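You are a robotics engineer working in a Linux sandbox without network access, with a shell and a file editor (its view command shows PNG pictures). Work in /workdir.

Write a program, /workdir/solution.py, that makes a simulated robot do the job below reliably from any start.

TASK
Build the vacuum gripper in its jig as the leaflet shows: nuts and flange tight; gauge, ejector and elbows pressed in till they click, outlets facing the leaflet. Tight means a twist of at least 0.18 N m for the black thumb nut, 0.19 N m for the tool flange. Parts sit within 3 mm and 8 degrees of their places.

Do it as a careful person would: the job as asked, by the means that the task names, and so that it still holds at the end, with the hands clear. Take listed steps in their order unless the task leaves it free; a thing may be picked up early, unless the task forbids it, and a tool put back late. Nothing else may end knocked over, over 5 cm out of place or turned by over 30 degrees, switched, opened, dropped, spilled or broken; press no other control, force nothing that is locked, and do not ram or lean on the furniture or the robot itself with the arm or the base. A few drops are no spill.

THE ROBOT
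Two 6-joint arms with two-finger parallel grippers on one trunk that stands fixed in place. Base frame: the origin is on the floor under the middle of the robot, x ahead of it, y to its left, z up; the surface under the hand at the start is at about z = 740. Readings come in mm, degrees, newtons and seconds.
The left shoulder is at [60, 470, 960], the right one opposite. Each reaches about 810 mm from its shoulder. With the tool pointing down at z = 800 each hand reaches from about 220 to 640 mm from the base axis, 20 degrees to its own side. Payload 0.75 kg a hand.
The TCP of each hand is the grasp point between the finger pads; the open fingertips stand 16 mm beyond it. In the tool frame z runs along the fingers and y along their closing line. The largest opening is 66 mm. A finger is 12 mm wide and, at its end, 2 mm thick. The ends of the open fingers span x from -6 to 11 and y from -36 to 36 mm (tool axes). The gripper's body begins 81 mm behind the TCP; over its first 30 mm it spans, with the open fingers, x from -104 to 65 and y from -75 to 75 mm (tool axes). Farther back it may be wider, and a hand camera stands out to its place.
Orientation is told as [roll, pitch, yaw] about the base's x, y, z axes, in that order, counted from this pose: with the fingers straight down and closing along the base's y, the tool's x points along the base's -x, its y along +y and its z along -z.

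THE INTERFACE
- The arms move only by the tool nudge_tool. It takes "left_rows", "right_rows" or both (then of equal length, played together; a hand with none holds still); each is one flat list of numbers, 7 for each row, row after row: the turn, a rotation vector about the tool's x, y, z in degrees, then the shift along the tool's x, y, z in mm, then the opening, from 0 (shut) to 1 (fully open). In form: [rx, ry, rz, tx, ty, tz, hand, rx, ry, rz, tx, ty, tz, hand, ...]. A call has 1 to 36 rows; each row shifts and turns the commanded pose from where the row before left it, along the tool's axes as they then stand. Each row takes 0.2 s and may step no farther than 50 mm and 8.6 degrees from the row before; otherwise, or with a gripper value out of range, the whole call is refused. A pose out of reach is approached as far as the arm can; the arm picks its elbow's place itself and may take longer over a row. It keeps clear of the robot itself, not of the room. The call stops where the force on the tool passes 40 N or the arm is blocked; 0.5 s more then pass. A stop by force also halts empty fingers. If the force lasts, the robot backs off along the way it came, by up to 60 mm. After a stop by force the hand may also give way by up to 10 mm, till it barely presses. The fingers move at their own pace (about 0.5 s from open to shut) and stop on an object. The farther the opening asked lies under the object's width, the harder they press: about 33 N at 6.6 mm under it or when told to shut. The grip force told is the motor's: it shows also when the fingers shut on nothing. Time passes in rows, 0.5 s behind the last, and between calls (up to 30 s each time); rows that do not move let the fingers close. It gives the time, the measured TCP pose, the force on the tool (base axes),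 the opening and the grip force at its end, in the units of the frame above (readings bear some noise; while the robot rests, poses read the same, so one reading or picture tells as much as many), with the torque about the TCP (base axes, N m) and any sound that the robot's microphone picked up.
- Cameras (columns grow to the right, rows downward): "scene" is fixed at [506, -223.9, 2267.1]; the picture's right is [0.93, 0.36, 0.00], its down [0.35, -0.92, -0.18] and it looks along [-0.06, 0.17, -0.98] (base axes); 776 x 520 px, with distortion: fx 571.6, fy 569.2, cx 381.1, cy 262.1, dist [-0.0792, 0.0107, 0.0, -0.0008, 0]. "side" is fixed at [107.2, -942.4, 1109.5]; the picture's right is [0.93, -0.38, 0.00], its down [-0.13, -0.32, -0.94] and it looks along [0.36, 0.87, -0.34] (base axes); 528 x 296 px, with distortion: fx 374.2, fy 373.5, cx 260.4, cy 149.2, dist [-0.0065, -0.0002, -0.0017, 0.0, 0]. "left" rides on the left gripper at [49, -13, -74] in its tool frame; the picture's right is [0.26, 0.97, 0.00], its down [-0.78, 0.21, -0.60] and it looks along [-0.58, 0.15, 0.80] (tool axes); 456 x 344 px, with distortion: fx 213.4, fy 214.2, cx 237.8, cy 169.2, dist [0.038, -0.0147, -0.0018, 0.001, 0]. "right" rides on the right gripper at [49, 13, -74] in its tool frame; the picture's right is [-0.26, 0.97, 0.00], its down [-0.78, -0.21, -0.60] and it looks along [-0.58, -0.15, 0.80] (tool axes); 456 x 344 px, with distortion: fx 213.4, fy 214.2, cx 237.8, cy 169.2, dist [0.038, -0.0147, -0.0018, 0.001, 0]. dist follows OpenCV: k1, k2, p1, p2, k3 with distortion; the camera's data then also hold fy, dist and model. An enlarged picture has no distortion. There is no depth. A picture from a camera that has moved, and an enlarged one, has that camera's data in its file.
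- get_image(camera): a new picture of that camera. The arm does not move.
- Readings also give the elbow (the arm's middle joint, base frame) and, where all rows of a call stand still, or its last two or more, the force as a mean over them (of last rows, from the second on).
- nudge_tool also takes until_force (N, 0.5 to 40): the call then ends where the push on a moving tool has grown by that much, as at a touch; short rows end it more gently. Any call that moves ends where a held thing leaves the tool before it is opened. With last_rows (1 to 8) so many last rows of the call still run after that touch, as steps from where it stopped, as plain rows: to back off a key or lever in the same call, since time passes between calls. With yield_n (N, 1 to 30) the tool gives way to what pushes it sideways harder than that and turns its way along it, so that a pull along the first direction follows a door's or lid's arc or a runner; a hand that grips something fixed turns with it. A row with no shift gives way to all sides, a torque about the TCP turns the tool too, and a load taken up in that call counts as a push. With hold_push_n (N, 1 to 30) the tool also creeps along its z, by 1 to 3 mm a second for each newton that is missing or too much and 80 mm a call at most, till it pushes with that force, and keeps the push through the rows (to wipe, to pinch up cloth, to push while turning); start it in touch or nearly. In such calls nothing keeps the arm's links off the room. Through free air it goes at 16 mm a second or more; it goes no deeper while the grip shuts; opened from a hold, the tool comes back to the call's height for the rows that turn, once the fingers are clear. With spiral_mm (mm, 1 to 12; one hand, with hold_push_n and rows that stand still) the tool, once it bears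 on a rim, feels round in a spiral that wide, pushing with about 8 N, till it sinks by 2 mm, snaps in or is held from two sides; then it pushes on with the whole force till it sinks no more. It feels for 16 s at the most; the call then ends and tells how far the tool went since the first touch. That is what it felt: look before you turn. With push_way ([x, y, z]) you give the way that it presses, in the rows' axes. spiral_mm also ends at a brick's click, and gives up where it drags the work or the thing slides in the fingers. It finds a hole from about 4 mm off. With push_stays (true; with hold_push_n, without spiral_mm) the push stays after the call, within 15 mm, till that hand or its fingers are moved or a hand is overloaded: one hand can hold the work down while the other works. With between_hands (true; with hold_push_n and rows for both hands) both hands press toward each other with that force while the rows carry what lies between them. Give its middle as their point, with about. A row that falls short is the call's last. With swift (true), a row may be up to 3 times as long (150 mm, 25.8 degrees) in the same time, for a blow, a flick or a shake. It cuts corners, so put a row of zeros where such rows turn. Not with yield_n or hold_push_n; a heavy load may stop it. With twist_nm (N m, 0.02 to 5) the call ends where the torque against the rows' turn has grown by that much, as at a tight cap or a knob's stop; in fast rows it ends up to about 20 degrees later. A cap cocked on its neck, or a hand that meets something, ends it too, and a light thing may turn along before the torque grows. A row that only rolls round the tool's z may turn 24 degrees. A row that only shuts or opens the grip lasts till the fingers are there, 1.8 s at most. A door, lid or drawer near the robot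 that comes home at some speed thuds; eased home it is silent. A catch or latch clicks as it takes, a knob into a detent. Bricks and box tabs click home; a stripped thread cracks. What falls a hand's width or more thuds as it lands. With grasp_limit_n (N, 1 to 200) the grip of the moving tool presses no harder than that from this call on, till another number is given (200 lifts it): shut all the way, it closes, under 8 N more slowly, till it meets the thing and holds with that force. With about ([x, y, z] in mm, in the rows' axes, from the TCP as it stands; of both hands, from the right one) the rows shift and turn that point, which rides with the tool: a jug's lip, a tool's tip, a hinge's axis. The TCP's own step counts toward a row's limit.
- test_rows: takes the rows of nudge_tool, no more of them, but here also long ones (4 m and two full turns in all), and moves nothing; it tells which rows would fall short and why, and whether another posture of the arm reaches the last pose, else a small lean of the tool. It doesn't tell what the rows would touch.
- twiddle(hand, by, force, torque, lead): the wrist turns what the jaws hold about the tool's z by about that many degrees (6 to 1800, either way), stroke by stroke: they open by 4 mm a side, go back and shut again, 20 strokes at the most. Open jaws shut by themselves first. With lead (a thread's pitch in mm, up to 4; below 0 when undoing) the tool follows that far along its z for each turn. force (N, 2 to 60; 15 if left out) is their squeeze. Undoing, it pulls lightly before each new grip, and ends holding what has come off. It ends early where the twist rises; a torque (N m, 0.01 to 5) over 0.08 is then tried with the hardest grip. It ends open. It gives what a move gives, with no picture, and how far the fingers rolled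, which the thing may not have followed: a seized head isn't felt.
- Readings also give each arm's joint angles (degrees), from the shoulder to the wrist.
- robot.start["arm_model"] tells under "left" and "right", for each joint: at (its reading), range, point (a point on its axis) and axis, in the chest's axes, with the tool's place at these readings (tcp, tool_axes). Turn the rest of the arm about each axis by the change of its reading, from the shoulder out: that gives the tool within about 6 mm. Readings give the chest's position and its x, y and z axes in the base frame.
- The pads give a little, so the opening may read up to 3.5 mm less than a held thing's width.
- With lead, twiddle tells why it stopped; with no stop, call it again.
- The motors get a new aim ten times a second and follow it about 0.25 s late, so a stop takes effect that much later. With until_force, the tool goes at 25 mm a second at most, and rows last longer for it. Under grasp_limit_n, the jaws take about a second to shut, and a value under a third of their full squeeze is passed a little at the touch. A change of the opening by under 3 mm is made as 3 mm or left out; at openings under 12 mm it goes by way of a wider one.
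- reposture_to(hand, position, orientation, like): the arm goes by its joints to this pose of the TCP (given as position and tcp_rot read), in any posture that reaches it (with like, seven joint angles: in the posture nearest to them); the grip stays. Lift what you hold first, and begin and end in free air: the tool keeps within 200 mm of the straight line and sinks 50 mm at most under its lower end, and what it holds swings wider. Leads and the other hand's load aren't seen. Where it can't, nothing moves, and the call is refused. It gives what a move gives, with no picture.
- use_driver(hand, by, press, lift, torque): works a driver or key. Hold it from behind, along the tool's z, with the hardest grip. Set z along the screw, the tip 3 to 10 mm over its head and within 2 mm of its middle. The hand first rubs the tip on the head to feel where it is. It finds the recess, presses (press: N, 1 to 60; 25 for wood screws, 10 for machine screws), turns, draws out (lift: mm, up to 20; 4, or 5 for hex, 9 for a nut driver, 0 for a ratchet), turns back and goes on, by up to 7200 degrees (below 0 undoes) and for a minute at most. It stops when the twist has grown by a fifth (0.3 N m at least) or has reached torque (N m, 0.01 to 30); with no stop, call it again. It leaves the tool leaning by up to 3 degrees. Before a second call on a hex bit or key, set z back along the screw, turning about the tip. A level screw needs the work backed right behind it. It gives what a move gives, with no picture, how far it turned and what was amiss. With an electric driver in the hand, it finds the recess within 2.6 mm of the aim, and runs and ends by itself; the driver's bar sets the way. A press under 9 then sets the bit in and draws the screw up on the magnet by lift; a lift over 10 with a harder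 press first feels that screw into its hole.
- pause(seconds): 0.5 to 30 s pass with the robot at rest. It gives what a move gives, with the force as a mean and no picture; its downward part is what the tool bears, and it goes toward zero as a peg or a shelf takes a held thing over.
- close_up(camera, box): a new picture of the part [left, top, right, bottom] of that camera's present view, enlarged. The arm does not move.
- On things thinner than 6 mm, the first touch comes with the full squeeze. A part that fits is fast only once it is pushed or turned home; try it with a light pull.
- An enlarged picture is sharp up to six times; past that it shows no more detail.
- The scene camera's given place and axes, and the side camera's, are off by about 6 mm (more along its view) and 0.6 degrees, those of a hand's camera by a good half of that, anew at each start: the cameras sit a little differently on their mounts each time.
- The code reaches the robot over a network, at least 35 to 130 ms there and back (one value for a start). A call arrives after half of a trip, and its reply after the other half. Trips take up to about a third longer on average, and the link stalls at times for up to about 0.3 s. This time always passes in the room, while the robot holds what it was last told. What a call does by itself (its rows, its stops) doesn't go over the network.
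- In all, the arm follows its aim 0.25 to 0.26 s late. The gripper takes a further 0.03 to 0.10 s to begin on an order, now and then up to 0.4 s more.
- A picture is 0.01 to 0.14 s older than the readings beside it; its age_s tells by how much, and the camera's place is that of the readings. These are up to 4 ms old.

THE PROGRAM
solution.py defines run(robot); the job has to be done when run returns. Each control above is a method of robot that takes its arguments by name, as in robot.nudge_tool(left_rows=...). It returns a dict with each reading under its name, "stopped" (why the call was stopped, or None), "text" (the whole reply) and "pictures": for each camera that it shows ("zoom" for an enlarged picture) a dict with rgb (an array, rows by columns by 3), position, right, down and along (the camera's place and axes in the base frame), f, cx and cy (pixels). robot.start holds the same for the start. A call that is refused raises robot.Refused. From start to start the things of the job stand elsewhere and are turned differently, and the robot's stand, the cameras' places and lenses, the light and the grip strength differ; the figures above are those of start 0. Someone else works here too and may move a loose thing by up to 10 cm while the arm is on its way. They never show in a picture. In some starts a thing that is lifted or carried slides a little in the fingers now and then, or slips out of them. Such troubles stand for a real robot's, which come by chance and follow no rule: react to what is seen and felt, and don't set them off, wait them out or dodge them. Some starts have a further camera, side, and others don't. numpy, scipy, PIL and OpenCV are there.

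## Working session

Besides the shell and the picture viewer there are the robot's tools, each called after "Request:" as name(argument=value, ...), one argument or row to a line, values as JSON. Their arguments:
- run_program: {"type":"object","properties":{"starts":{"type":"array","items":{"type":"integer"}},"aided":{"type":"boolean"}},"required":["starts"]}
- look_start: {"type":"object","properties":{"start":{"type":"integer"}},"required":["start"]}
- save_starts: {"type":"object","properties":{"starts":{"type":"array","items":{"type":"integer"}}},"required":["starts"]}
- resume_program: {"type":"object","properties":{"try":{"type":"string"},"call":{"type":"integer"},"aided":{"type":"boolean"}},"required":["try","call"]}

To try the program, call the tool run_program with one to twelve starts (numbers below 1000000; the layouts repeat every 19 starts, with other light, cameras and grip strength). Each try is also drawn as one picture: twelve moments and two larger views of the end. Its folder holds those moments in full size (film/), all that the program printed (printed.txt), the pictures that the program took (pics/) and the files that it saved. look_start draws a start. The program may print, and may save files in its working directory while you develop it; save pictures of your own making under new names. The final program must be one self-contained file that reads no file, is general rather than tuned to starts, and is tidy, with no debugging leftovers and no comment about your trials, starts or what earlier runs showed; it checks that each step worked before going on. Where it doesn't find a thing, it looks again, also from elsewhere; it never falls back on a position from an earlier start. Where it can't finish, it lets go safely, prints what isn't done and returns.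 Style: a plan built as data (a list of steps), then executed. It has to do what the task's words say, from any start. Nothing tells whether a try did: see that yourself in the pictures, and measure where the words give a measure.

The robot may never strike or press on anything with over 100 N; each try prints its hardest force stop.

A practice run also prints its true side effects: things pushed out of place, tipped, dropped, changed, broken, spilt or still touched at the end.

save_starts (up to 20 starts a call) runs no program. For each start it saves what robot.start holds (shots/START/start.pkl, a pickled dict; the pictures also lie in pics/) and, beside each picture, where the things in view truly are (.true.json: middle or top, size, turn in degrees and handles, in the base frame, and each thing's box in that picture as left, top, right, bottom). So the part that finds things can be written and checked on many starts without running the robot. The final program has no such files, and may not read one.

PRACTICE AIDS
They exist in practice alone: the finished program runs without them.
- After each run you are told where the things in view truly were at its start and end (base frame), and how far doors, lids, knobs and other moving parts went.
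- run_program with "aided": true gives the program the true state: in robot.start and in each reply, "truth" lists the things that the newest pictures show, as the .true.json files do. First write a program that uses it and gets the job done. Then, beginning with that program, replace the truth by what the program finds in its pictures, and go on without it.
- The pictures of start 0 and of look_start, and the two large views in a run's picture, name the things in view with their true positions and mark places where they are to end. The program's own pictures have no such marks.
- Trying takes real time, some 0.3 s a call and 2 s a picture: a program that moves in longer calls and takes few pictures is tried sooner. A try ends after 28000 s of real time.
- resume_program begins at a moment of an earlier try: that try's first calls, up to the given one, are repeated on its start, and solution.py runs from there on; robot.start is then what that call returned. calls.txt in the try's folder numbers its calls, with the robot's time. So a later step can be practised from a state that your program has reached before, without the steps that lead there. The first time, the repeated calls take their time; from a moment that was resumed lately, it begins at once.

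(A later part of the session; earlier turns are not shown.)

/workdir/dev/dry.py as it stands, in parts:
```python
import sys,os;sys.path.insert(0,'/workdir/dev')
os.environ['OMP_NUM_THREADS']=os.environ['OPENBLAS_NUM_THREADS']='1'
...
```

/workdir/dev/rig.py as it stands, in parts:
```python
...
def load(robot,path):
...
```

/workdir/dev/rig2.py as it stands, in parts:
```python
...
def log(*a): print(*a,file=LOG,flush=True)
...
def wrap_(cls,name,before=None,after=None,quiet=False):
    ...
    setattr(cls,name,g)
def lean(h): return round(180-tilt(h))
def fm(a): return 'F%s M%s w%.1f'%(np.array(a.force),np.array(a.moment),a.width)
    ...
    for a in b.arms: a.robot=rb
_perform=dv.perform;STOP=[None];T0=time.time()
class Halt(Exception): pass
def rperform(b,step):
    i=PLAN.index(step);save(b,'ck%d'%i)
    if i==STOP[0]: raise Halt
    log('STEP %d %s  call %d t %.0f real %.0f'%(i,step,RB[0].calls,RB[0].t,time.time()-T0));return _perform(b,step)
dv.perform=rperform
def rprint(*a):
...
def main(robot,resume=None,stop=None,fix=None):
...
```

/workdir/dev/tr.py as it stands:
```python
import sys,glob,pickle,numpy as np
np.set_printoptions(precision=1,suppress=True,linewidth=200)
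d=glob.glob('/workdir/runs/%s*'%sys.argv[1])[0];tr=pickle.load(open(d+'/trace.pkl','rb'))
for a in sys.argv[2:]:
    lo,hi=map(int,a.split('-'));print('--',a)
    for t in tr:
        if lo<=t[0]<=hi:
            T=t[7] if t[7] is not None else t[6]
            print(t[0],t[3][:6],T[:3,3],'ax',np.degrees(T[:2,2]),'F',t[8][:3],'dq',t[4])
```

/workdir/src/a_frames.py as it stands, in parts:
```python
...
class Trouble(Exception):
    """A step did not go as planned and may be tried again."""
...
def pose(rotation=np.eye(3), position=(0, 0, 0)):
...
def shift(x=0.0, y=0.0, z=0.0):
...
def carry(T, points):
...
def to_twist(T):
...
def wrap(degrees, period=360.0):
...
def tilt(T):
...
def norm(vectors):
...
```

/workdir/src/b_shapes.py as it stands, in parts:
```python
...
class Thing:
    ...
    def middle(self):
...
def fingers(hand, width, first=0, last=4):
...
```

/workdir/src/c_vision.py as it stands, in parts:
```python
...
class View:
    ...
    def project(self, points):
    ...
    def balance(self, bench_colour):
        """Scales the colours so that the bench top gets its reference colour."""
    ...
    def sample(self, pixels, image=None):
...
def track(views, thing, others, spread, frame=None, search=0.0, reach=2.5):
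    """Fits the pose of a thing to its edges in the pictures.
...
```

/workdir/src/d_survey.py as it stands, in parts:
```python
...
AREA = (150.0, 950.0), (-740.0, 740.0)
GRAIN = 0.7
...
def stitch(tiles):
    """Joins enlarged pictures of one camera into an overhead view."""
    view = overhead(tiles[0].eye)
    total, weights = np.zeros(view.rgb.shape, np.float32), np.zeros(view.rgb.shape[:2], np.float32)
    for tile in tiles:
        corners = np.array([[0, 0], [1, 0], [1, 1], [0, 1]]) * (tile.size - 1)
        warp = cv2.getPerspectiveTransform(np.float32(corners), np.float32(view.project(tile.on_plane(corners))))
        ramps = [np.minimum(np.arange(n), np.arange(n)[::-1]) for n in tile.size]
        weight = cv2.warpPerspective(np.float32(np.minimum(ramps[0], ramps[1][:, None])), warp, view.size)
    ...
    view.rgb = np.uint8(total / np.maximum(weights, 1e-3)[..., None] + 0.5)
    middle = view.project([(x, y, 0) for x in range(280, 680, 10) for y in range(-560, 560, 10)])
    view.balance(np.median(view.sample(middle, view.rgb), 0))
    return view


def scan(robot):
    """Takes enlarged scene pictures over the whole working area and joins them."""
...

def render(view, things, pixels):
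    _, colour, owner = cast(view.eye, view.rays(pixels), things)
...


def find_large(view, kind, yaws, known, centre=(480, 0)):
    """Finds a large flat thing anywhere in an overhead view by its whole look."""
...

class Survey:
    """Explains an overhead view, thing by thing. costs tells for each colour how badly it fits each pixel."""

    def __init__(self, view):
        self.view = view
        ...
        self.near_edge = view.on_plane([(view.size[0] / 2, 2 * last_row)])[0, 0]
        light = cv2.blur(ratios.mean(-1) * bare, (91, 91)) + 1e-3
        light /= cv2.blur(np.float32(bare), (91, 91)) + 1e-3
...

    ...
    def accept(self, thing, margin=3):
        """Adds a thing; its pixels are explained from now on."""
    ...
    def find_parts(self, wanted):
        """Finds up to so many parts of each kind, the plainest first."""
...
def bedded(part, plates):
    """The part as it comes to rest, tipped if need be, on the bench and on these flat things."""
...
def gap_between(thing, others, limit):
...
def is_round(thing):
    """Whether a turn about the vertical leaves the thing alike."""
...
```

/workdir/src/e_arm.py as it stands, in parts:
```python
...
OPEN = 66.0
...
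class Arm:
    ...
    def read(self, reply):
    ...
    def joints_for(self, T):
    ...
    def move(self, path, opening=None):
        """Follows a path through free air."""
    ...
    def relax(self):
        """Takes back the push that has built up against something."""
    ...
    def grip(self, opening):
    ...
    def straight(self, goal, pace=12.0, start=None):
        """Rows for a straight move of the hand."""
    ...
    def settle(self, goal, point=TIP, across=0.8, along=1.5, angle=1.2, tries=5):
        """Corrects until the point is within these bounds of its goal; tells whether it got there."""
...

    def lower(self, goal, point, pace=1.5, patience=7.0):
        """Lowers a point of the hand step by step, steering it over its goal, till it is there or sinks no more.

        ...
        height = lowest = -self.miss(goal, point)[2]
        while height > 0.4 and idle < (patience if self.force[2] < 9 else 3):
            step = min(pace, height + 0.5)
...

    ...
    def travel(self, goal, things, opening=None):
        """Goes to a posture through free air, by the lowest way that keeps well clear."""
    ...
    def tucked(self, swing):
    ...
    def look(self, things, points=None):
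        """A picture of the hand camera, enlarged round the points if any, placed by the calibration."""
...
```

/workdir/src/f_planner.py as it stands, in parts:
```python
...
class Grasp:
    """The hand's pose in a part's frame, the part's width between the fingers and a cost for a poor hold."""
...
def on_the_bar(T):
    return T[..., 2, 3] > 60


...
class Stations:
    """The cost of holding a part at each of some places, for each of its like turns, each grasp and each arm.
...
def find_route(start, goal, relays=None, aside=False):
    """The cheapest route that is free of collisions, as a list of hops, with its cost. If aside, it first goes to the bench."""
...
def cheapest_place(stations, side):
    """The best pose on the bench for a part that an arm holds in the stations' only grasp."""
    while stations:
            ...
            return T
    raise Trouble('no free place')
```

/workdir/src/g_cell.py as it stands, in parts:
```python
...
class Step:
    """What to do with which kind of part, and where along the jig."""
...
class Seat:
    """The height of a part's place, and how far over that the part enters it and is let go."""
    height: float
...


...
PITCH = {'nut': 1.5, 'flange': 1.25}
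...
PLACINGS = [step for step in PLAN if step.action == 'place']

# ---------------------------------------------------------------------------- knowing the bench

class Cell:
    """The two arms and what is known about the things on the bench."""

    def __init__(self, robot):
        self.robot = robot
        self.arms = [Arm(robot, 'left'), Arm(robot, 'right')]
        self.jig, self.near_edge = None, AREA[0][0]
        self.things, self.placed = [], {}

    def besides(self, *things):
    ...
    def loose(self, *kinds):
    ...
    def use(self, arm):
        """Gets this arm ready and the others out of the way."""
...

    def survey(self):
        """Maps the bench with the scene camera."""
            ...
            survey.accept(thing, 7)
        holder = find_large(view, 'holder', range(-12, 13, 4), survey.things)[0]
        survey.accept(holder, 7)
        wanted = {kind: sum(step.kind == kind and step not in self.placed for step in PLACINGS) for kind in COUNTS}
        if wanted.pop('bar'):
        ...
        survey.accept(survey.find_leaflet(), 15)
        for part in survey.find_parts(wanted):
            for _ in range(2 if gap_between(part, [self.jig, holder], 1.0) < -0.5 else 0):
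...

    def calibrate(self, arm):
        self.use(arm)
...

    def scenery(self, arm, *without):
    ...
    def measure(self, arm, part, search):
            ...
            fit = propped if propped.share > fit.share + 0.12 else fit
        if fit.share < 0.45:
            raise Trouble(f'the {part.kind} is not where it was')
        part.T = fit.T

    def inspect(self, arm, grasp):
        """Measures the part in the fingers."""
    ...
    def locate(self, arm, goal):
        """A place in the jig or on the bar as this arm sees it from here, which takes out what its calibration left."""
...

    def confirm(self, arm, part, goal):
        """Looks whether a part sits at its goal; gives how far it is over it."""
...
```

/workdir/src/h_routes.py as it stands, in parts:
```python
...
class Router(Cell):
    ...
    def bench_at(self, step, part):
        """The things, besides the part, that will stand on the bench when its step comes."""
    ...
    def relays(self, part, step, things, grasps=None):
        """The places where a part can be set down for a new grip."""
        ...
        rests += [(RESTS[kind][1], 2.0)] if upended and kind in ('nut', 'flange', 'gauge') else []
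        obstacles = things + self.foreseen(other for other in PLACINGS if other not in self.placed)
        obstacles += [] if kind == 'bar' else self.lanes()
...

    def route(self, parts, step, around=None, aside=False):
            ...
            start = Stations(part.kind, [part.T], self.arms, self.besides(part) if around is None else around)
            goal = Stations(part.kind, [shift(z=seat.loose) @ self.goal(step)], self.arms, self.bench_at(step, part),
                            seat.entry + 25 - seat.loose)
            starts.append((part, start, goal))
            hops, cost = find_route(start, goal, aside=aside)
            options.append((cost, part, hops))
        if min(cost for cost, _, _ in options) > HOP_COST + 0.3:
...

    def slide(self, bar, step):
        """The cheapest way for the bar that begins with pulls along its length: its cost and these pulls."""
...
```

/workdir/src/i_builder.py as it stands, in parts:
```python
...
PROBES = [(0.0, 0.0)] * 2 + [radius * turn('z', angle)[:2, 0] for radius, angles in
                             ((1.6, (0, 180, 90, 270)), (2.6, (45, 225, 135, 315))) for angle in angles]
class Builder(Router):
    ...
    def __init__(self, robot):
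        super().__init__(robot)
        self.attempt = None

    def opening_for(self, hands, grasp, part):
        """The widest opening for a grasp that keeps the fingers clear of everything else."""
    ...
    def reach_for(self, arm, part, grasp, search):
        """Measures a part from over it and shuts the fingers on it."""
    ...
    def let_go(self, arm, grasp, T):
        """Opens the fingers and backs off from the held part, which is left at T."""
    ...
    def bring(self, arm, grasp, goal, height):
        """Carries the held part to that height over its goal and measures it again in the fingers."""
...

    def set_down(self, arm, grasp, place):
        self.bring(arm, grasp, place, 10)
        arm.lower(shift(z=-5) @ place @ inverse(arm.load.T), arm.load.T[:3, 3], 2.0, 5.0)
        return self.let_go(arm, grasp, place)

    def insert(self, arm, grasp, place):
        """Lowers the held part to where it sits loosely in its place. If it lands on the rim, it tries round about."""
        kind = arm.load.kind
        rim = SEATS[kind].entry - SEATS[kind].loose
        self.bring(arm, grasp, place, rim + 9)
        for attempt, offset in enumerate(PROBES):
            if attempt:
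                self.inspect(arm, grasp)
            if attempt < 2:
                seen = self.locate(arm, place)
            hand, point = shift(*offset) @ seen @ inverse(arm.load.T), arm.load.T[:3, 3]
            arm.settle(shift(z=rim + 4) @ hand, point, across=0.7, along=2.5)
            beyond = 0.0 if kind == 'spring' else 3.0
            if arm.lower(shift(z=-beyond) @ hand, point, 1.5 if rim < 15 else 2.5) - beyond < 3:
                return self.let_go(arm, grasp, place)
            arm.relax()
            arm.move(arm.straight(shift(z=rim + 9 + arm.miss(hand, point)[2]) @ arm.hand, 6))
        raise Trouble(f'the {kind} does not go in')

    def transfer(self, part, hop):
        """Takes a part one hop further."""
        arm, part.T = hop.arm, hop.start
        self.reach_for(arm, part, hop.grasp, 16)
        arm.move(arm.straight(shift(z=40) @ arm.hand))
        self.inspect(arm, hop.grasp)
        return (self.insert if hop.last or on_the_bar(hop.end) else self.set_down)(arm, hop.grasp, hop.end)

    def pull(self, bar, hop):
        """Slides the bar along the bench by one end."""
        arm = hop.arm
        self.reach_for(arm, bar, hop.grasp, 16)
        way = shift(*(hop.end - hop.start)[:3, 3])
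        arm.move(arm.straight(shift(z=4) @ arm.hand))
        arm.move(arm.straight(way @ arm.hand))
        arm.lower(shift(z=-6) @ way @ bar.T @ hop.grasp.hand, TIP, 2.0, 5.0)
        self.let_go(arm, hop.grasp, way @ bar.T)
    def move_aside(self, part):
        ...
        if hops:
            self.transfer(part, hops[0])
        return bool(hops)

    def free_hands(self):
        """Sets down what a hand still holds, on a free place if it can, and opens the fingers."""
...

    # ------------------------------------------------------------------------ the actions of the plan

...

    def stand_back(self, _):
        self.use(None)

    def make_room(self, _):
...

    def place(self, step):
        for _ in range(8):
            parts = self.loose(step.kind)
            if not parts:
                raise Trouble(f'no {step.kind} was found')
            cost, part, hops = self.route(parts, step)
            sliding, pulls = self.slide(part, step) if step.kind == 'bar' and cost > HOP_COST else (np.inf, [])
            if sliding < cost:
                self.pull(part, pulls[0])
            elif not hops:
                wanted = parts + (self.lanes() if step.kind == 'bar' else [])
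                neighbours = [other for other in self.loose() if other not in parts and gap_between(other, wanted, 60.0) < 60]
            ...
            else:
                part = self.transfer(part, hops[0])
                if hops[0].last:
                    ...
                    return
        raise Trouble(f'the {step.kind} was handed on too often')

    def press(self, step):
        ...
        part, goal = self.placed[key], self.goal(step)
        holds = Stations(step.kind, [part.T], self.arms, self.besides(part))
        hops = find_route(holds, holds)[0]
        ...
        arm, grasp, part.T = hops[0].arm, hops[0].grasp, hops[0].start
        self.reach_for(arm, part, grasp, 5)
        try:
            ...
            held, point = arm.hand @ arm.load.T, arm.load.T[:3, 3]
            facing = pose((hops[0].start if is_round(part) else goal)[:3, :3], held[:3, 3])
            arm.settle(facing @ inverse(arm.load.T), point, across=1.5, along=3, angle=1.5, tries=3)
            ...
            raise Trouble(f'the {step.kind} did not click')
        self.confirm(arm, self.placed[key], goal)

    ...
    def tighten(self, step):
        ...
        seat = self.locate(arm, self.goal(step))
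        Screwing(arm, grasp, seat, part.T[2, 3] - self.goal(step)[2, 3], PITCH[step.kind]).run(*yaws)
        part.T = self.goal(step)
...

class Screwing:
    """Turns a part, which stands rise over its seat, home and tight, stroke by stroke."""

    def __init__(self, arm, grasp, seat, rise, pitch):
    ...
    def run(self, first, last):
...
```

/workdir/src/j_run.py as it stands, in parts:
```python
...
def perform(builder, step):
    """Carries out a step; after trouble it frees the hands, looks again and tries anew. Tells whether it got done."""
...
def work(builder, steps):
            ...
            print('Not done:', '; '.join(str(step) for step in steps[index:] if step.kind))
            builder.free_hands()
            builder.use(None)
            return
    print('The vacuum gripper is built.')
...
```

```bash
cd /workdir; cat > /tmp/ed1.py <<'E'
import re
def sub(f,a,b,n=1):
    s=open('/workdir/src/'+f).read()
    assert s.count(a)>=1,(f,a)
    assert n==0 or s.count(a)==n,(f,a,s.count(a))
    open('/workdir/src/'+f,'w').write(s.replace(a,b))
def between_(f,a,b,new):
    s=open('/workdir/src/'+f).read();i=s.index(a);j=s.index(b,i) if b else len(s)
    open('/workdir/src/'+f,'w').write(s[:i]+new+s[j:])
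E
cp /tmp/ed1.py dev/ed.py
cat > /tmp/e.py <<'E'
import sys;sys.path.insert(0,'/workdir/dev')
from ed import *
sub('e_arm.py','pace=1.5, patience=7.0','pace=1.5, patience=6.0')
sub('e_arm.py','idle < (patience if self.force[2] < 9 else 3):','idle < (3 if self.force[2] > 9 else patience if self.force[2] > 5.5 else 3 * patience):')
between_('g_cell.py','    """The height of a part','PITCH =','''    """The height of a part's place, how far over that the part enters it and sits loosely, and how far it is let fall."""
    height: float
    entry: float
    loose: float = 0.0
    fall: float = 0.0


SEATS = {'plunger': Seat(8, 27), 'spring': Seat(36, 69, 0, 15), 'bar': Seat(68, 37), 'nut': Seat(88, 17, 9),
         'flange': Seat(76, 12, 5), 'gauge': Seat(76, 12, 1), 'ejector': Seat(76, 12, 1), 'elbow': Seat(76, 12, 1)}
''')
sub('g_cell.py','''# ---------------------------------------------------------------------------- knowing the bench
''','''# ---------------------------------------------------------------------------- knowing the bench

def coincide(kind, A, B, height=4.5):
    """Whether two poses of a part are the same, as far as the cameras can tell."""
    off = to_twist(inverse(A) @ B)
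    return norm(off[:2]) < 4 and abs(off[2]) < height and norm(np.r_[off[3:5], wrap(off[5], 360 / FOLDS[kind])]) < 9

''')
between_('g_cell.py','    def survey(self):','        holder = ','''    def in_the_work(self, part):
        """Whether a part stands in a nest, on a rod or in a port."""
        x, y, z = carry(inverse(self.jig.T), part.T[:3, 3])
        return z > 6 and tilt(part.T) < 15 and any(step.kind == part.kind and np.hypot(x, y - step.y) < 8 for step in PLACINGS) \\
            or z > 60

    def survey(self):
        """Maps the bench with the scene camera."""
        self.use(None)
        view = scan(self.robot)
        survey = Survey(view)
        self.jig = self.jig or find_large(view, 'jig', (-3, 0, 3), [])[0]
        kept = [*self.placed.values(), *filter(self.in_the_work, self.loose())]
        for thing in (self.jig, *kept):
            survey.accept(thing, 7)
''')
sub('g_cell.py',"wanted = {kind: sum(step.kind == kind and step not in self.placed for step in PLACINGS) for kind in COUNTS}",
"wanted = {kind: count - sum(part.kind == kind for part in kept) for kind, count in COUNTS.items()}")
sub('g_cell.py',"""        if fit.share < 0.45:
            raise Trouble(f'the {part.kind} is not where""","""        if fit.share < 0.45:
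            self.things.remove(part)
            raise Trouble(f'the {part.kind} is not where""")
between_('g_cell.py','    def confirm(',None,'''    def examine(self, arm, part, heights=(0,)):
        """The pose of a part that is thought to be in the work, maybe by these heights higher; None if it is not there."""
        goal = self.locate(arm, part.T)
        guesses = [part.at(shift(z=height) @ goal) for height in heights]
        view = arm.look(self.scenery(arm), np.vstack([carry(guess.T, part.shape.corners) for guess in guesses]))
        spread = 1, 1, 3, 1.5, 1.5, 0.01 if is_round(part) else 5
        fits = [track([view], guess, self.scenery(arm, part), spread, guess.T, reach=3) for guess in guesses]
        fit = max(fits, key=lambda fit: fit.share * (1.15 if fit is fits[0] else 1))
        return part.T @ inverse(goal) @ fit.T if fit.share > 0.45 else None

    def confirm(self, arm, part):
        """Looks whether a part sits where it is thought to; gives how far it is over that."""
        seen = self.examine(arm, part)
        if seen is None or not coincide(part.kind, part.T, seen):
            raise Trouble(f'the {part.kind} does not sit in its place')
        return seen[2, 3] - part.T[2, 3]
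''')
sub('h_routes.py','''[shift(z=seat.loose) @ self.goal(step)], self.arms, self.bench_at(step, part),
                            seat.entry + 25 - seat.loose)''','''[shift(z=seat.loose + seat.fall) @ self.goal(step)], self.arms, self.bench_at(step, part),
                            seat.entry + 25 - seat.loose - seat.fall)''')
sub('h_routes.py','''        obstacles = things + self''','''        if grasps:
            hanging = pose(part.T[:3, :3])
            rests.append((shift(z=-carry(hanging, shape.corners)[:, 2].min()) @ hanging, 4.0))
        obstacles = things + self''')
sub('h_routes.py','''    def slide(self''','''    def hold_for(self, part):
        """The best way to take hold of a part where it is."""
        holds = Stations(part.kind, [part.T], self.arms, self.besides(part))
        hops = find_route(holds, holds)[0]
        if not hops:
            raise Trouble(f'no hand can get at the {part.kind}')
        return hops[0]

    def slide(self''')
sub('i_builder.py','self.attempt = None\n\n    def opening_for','self.attempt = self.awaited = None\n\n    def opening_for')
between_('i_builder.py','    def set_down(','    def pull(','''    def set_down(self, arm, grasp, place):
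        arm.lower(shift(z=-5) @ place @ inverse(arm.load.T), arm.load.T[:3, 3], 2.0, 5.0)
        self.let_go(arm, grasp, place)

    def insert(self, arm, grasp, place):
        """Lowers the held part till it sits loosely in its place. Where it catches, it eases off and tries round about."""
        kind, seat = arm.load.kind, SEATS[arm.load.kind]
        self.awaited = arm.load.at(shift(z=-seat.fall) @ place)
        left, beyond, misses = seat.entry - seat.loose - seat.fall, 0.0 if seat.fall else 3.0, 0
        left = min(left, (arm.hand @ arm.load.T - place)[2, 3])
        while misses < len(PROBES):
            if misses < 2:
                seen = self.locate(arm, place)
            hand, point = shift(*PROBES[misses]) @ seen @ inverse(arm.load.T), arm.load.T[:3, 3]
            arm.settle(shift(z=left + 4) @ hand, point, across=0.7, along=2.5)
            reached = arm.lower(shift(z=-beyond) @ hand, point, 1.5 if seat.entry < 20 else 2.5) - beyond
            if reached < 3:
                self.awaited = self.let_go(arm, grasp, self.awaited.T)
                self.confirm(arm, self.awaited)
                self.awaited = None
                return
            left, misses = (reached, 1) if reached < left - 5 else (left, misses + 1)
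            arm.relax()
            arm.move(arm.straight(shift(z=6) @ arm.hand, 6))
            self.inspect(arm, grasp)
        arm.move(arm.straight(shift(z=seat.entry - left) @ arm.hand, 6))
        raise Trouble(f'the {kind} does not go in')

    def transfer(self, part, hop):
        """Takes a part one hop further. One that has already entered its place is only led further in."""
        arm, seat, part.T = hop.arm, SEATS[part.kind], hop.start
        self.reach_for(arm, part, hop.grasp, 16)
        inserting = hop.last or on_the_bar(hop.end)
        if not (inserting and coincide(part.kind, hop.end, hop.start, seat.entry)):
            arm.move(arm.straight(shift(z=40) @ arm.hand))
            self.inspect(arm, hop.grasp)
            self.bring(arm, hop.grasp, hop.end, seat.entry - seat.loose - seat.fall + 9 if inserting else 10)
        (self.insert if inserting else self.set_down)(arm, hop.grasp, hop.end)

''')
between_('i_builder.py','    def free_hands(','    # ------------------------------------------------------------------------ the actions','''    def put_away(self, arm):
        """Sets the held part down on a free place of the bench, by touch."""
        step = [step for step in PLACINGS if step.kind == arm.load.kind][-1]
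        held = Grasp(inverse(arm.load.T), arm.width + 1.4)
        arm.move(arm.straight(shift(z=30) @ arm.hand))
        places = self.relays(arm.load.at(arm.hand @ arm.load.T), step, self.things, [held])
        place = cheapest_place(places, self.arms.index(arm))
        arm.travel(arm.joints_for(shift(z=30) @ place @ held.hand), self.things)
        self.set_down(arm, held, place)

    def free_hands(self):
        for arm in self.arms:
            if arm.opening == 0:
                arm.relax()
                if arm.load and arm.width > 3:
                    self.put_away(arm)
                else:
                    arm.load = None
                    arm.grip(min(arm.width + 12, OPEN))
                    arm.move(arm.straight(arm.hand @ shift(z=-40)))

    def look_for(self, part):
        """Looks from close by whether a part has got into the work after all; if so, it is kept as it is seen."""
        self.things = self.besides(part)
        hop = self.hold_for(part)
        self.use(hop.arm)
        hop.arm.travel(hop.arm.joints_for(hop.start @ hop.grasp.hand @ shift(z=-HOVER)), self.things, OPEN)
        seen = self.examine(hop.arm, part, np.arange(0, SEATS[part.kind].entry, 6))
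        if seen is not None:
            self.things.append(part.at(seen))

    def recover(self):
        """Frees the hands and finds out anew where things are."""
        attempt, awaited, self.attempt, self.awaited = self.attempt, self.awaited, None, None
        if attempt:
            attempt[0].mishaps.append(attempt[1])
        self.free_hands()
        if awaited:
            self.look_for(awaited)
        self.survey()

''')
between_('i_builder.py','    def place(self','            cost, part, hops','''    def place(self, step):
        home = shift(z=SEATS[step.kind].loose) @ self.goal(step)
        for _ in range(10):
            parts = self.loose(step.kind)
            for part in parts:
                if coincide(step.kind, home, part.T):
                    part.T, self.placed[step] = home, part
                    return
            if not parts:
                raise Trouble(f'no {step.kind} was found')
''')
between_('i_builder.py',"                part = self.transfer(part, hops[0])","        raise Trouble(f'the {step.kind} was handed","                self.transfer(part, hops[0])\n")
between_('i_builder.py',"        holds = Stations(step.kind, [part.T]","        self.reach_for(arm, part, grasp, 5)","""        hop = self.hold_for(part)
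        arm, grasp, part.T = hop.arm, hop.grasp, hop.start
""")
sub('i_builder.py','(hops[0].start if is_round','(hop.start if is_round')
sub('i_builder.py','self.confirm(arm, self.placed[key], goal)','self.confirm(arm, self.placed[key])')
between_('i_builder.py',"        Screwing(arm, grasp, seat","\n\nclass Screwing","""        screwing = Screwing(arm, grasp, seat, part.T[2, 3] - self.goal(step)[2, 3], PITCH[step.kind])
        try:
            screwing.run(*yaws)
        finally:
            part.T = shift(z=screwing.rise) @ self.goal(step)
        arm.travel(arm.joints_for(hover), self.things)
        if min(screwing.rise, screwing.rise + self.confirm(arm, part)) > 2.5:
            raise Trouble(f'the {step.kind} is not home')
""")
E
python3 /tmp/e.py && grep -n "def set_down" -B12 src/i_builder.py | head -20
```

```text
46-        arm.move(arm.straight(arm.hand @ shift(z=-HOVER)))
47-        return part
48-
49-    def bring(self, arm, grasp, goal, height):
50-        """Carries the held part to that height over its goal and measures it again in the fingers."""
51-        self.attempt = arm, goal @ inverse(arm.load.T)
52-        arm.travel(arm.joints_for(shift(z=height + 14) @ goal @ inverse(arm.load.T)), self.things)
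53-        self.inspect(arm, grasp)
54-        over = shift(z=height) @ goal @ inverse(arm.load.T)
55-        arm.move(arm.straight(over))
56-        arm.settle(over, arm.load.T[:3, 3], across=1.2, along=3)
57-
58:    def set_down(self, arm, grasp, place):
```

```bash
cd /workdir; cat > /tmp/e.py <<'E'
import sys;sys.path.insert(0,'/workdir/dev')
from ed import *
between_('i_builder.py',"        screwing = Screwing(arm","\n\nclass Screwing","""        screwing = Screwing(arm, grasp, seat, part.T[2, 3] - self.goal(step)[2, 3], PITCH[step.kind])
        try:
            screwing.run(*yaws)
        finally:
            part.T = shift(z=screwing.rise) @ self.goal(step)
        arm.travel(arm.joints_for(hover), self.things)
        if min(screwing.rise, self.confirm(arm, part.at(self.goal(step)))) > 2.5:
            raise Trouble(f'the {step.kind} is not home')
        part.T = self.goal(step)
""")
sub('g_cell.py','self.scenery(arm, part), spread, guess.T, reach=3) for guess in guesses]','others, spread, guess.T, reach=3) for guess in guesses]')
sub('g_cell.py',"        spread = 1, 1, 3, 1.5, 1.5, 0.01 if is_round(part) else 5\n","        others, spread = self.scenery(arm, part), (1, 1, 3, 1.5, 1.5, 0.01 if is_round(part) else 5)\n")
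between_('i_builder.py',"        screwing = Screwing(arm","\n\nclass Screwing","""        screwing = Screwing(arm, grasp, seat, part.T[2, 3] - self.goal(step)[2, 3], PITCH[step.kind])
        try:
            screwing.run(*yaws)
        finally:
            part.T = shift(z=screwing.rise) @ self.goal(step)
        arm.travel(arm.joints_for(hover), self.things)
        part.T = self.goal(step)
        if min(screwing.rise, self.confirm(arm, part)) > 2.5:
            raise Trouble(f'the {step.kind} is not home')
""")
between_('i_builder.py',"        places = self.relays(arm.load.at","    def look_for","""        place = cheapest_place(self.relays(arm.load.at(arm.hand @ arm.load.T), step, self.things, [held]), self.arms.index(arm))
        if place is None:
            place = shift(z=-arm.hand[2, 3]) @ arm.hand @ arm.load.T
        else:
            arm.travel(arm.joints_for(shift(z=30) @ place @ held.hand), self.things)
        self.set_down(arm, held, place)

    def free_hands(self):
        for arm in self.arms:
            if arm.opening == 0:
                arm.relax()
                if arm.load and arm.width > 3:
                    self.put_away(arm)
                else:
                    arm.load = None
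                    arm.grip(min(arm.width + 12, OPEN))

""")
between_('f_planner.py','    """The best pose on the bench','            return T\n','''    """The best pose on the bench, if any, for a part that an arm holds in the stations' only grasp."""
    while stations:
        costs = np.where(on_the_bar(stations.poses[:, 0]), np.inf, stations.least[:, 0, side])
        if costs.min() == np.inf:
            break
        kept, T = stations.confirm(costs.argmin(), 0, side)
        if kept:
''')
sub('f_planner.py',"    raise Trouble('no free place')","    return None")
sub('i_builder.py',"""            if not parts:
                raise Trouble(f'no {step.kind} was found')
""","""            parts = parts or self.search(step.kind)
""")
sub('i_builder.py',"""    def stand_back(self, _):
""","""    def stand_back(self, _):
        self.free_hands()
""")
sub('j_run.py',"""            builder.free_hands()
            builder.use(None)
""","""            perform(builder, Step('stand_back'))
""")
# hand search
between_('d_survey.py','    def __init__(self, view):','        light = cv2.blur','''    def __init__(self, view, bench=None):
        self.view = view
        small = cv2.resize(view.rgb, None, fx=0.5, fy=0.5, interpolation=cv2.INTER_AREA)
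        seen = cv2.erode(np.uint8(small.max(-1) > 0), np.ones((5, 5))) > 0
        ratios = small * view.gain / BEIGE
        bare = (np.ptp(ratios, axis=-1) < 0.11 * ratios.mean(-1)) & (abs(ratios.mean(-1) - 0.9) < 0.35)
        bare = cv2.morphologyEx(np.uint8(bare), cv2.MORPH_OPEN, np.ones((11, 11)))
        self.bench = (find_bench(bare) if bench is None else bench) & seen
''')
sub('d_survey.py','''class Survey:''','''def find_bench(bare):
    """The mask of the bench top, from that of its bare patches."""
    rim = max(cv2.findContours(bare, cv2.RETR_EXTERNAL, cv2.CHAIN_APPROX_SIMPLE)[0], key=cv2.contourArea)
    bench = cv2.fillConvexPoly(np.zeros(bare.shape, np.uint8), cv2.convexHull(rim), 1)
    bench[int(np.median([np.flatnonzero(column)[-1] for column in bare.T if column.any()])):] = 0
    return cv2.erode(bench, np.ones((5, 5))) > 0


class Survey:''')
sub('d_survey.py','''    middle = view.project([(x, y, 0) for x in range(280, 680, 10) for y in range(-560, 560, 10)])
    view.balance(np.median(view.sample(middle, view.rgb), 0))
''','''    middle = view.sample(view.project([(x, y, 0) for x in range(280, 680, 10) for y in range(-560, 560, 10)]), view.rgb)
    view.balance(np.median(middle[middle.any(1)], 0))
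''')
sub('d_survey.py','''def render(''','''def blanked(view, things):
    """The view, blacked out where it shows these things."""
    grid = np.stack(np.meshgrid(*(np.arange(2, n, 4) for n in view.size)), -1)
    covered = cv2.dilate(np.uint8(render(view, things, grid)[1] >= 0), np.ones((5, 5)))
    view.rgb = view.rgb * (cv2.resize(covered, view.size, interpolation=cv2.INTER_NEAREST) == 0)[..., None]
    return view


def render(''')
sub('g_cell.py','self.jig, self.near_edge = None, AREA[0][0]','self.jig, self.bench, self.near_edge = None, None, AREA[0][0]')
between_('g_cell.py',"        for part in survey.find_parts(wanted):","    def calibrate",'''        self.things, self.bench = survey.things, survey.bench
        self.near_edge = AREA[0][1] - 2 * GRAIN * (np.flatnonzero(self.bench.any(1))[-1] + 3)
        for part in survey.find_parts(wanted):
            self.bed(part, view)

    def bed(self, part, view):
        """Corrects the pose of a part that lies on the jig or the holder, wholly or in part."""
        plates = [thing for thing in self.things if thing.kind in ('jig', 'holder')]
        for _ in range(2 if gap_between(part, plates, 1.0) < -0.5 else 0):
            part.T = bedded(part, plates)
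            part.T = track([view], part, self.besides(part), (2, 2, 0.01, 2, 2, 5)).T

    def search(self, kind):
        """Looks for a part that the scene camera misses with the hand cameras, from several places."""
        for arm, swing in itertools.product(self.arms, (-60, -35, -10, 20)):
            self.use(arm)
            arm.travel(arm.tucked(swing * arm.sign), self.things, OPEN)
            whole = arm.look(self.scenery(arm), [(x, y, 0) for x in AREA[0] for y in AREA[1]])
            view = stitch([blanked(whole, [fingers(arm.hand, arm.width)])])
            survey = Survey(view, self.bench)
            for thing in self.things:
                survey.accept(thing, 9)
            for part in survey.find_parts({kind: 1}):
                self.things.append(part)
                self.bed(part, view)
                return [part]
        raise Trouble(f'no {kind} was found')

''')
between_('g_cell.py','        x, y, z = carry(inverse(self.jig.T)','    def survey(self)','''        x, y, z = carry(inverse(self.jig.T), part.T[:3, 3])
        over_place = any(step.kind == part.kind and np.hypot(x, y - step.y) < 8 for step in PLACINGS)
        return on_the_bar(part.T) or (over_place and z > 6 and tilt(part.T) < 15)

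''')
E
python3 /tmp/e.py && sed -n '/def survey/,/def bed/p' src/g_cell.py; cat > dev/build.py <<'E'
import glob
s='\n\n'.join(open(f).read().strip('\n')+'\n' for f in sorted(glob.glob('/workdir/src/*.py')))
open('/workdir/solution.py','w').write(s);print(len(s.splitlines()),'lines')
E
cat > dev/stub.sh <<'E'
#!/bin/bash
# usage: stub.sh 'args of main'
cat > /workdir/solution.py <<F
import sys; sys.path.insert(0,'/workdir/dev')
from rig2 import *
$2
def run(robot): main(robot$1)
F
E
chmod +x dev/stub.sh; SHORT=1 timeout 300 python3 dev/dry.py 0 2
```

```text
    def survey(self):
        """Maps the bench with the scene camera."""
        self.use(None)
        view = scan(self.robot)
        survey = Survey(view)
        self.jig = self.jig or find_large(view, 'jig', (-3, 0, 3), [])[0]
        kept = [*self.placed.values(), *filter(self.in_the_work, self.loose())]
        for thing in (self.jig, *kept):
            survey.accept(thing, 7)
        holder = find_large(view, 'holder', range(-12, 13, 4), survey.things)[0]
        survey.accept(holder, 7)
        wanted = {kind: count - sum(part.kind == kind for part in kept) for kind, count in COUNTS.items()}
        if wanted.pop('bar'):
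            survey.accept(find_bar(view, survey.things)[0], 7)
        survey.accept(survey.find_leaflet(), 15)
        self.things, self.bench = survey.things, survey.bench
        self.near_edge = AREA[0][1] - 2 * GRAIN * (np.flatnonzero(self.bench.any(1))[-1] + 3)
        for part in survey.find_parts(wanted):
            self.bed(part, view)

    def bed(self, part, view):
0 hops 21 calls 677 cpu 11 m: ba[0.9L33] fl[0.1L12] ga[2.4R45] ej[5.9R22>593,-115][1.8R34] el[1.9L34] el[6.7R34>436,-123P][0.1R0] s:
2 hops 24 calls 744 cpu 17 m:[el 11.7R22>381,-431] ba[1.2L33] fl[0.4L22] ga[2.5R45] ej[6.6R34>433,-124P][0.3R12] el[5.1R0>302,-154][1.8L34] el[9.8R0>277,-167][6.4R34>433,-124P][0.1R0] s:
```

```bash
cd /workdir; python3 - <<'E'
s=open('dev/rig2.py').read()
s=s.replace("    if i==STOP[0]: raise Halt\n","    if i==STOP[0]: raise Halt\n    if i in PRE: PRE[i](b)\n")
s=s.replace("    i=PLAN.index(step);save","    i=PLAN.index(step);pickle.dump(RB[0].tr,open('trace.pkl','wb'));save")
s=s.replace("_perform=dv.perform;","PRE={};_perform=dv.perform;")
s=s.replace("log('STEP %d %s  call %d t %.0f real %.0f'%(i,step,RB[0].calls,RB[0].t,time.time()-T0))","log('STEP %d %s  call %d t %.0f real %.0f cpu %.0f'%(i,step,RB[0].calls,RB[0].t,time.time()-T0,time.process_time()))")
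s=s.replace("def lean(h)","""wrap_(Cell,'search',after=lambda s,r,k:log('  search',k,r[0].middle,tilt(r[0].T)),quiet=True)
_st=dv.stitch
def rst(tiles):
    v=_st(tiles)
    if len(tiles)==1: pickle.dump((cv2.imencode('.jpg',v.rgb,[1,97])[1],v.eye),open('hscan%d.pkl'%RB[0].calls,'wb'))
    return v
dv.stitch=rst
def lean(h)""",1)
s="import os\nos.environ['OMP_NUM_THREADS']=os.environ['OPENBLAS_NUM_THREADS']='1'\n"+s
open('dev/rig2.py','w').write(s)
E
dev/stub.sh '' "def t(b):
    n=b.loose('nut')[0];b.things.remove(n);log('hidden',n.middle)
    try: b.things.remove(b.search('nut')[0])
    except Trouble as e: log(e)
    b.things.append(n)
PRE[1]=t"; cat solution.py
```

```text
import sys; sys.path.insert(0,'/workdir/dev')
from rig2 import *
def t(b):
    n=b.loose('nut')[0];b.things.remove(n);log('hidden',n.middle)
    try: b.things.remove(b.search('nut')[0])
    except Trouble as e: log(e)
    b.things.append(n)
PRE[1]=t
def run(robot): main(robot)
```

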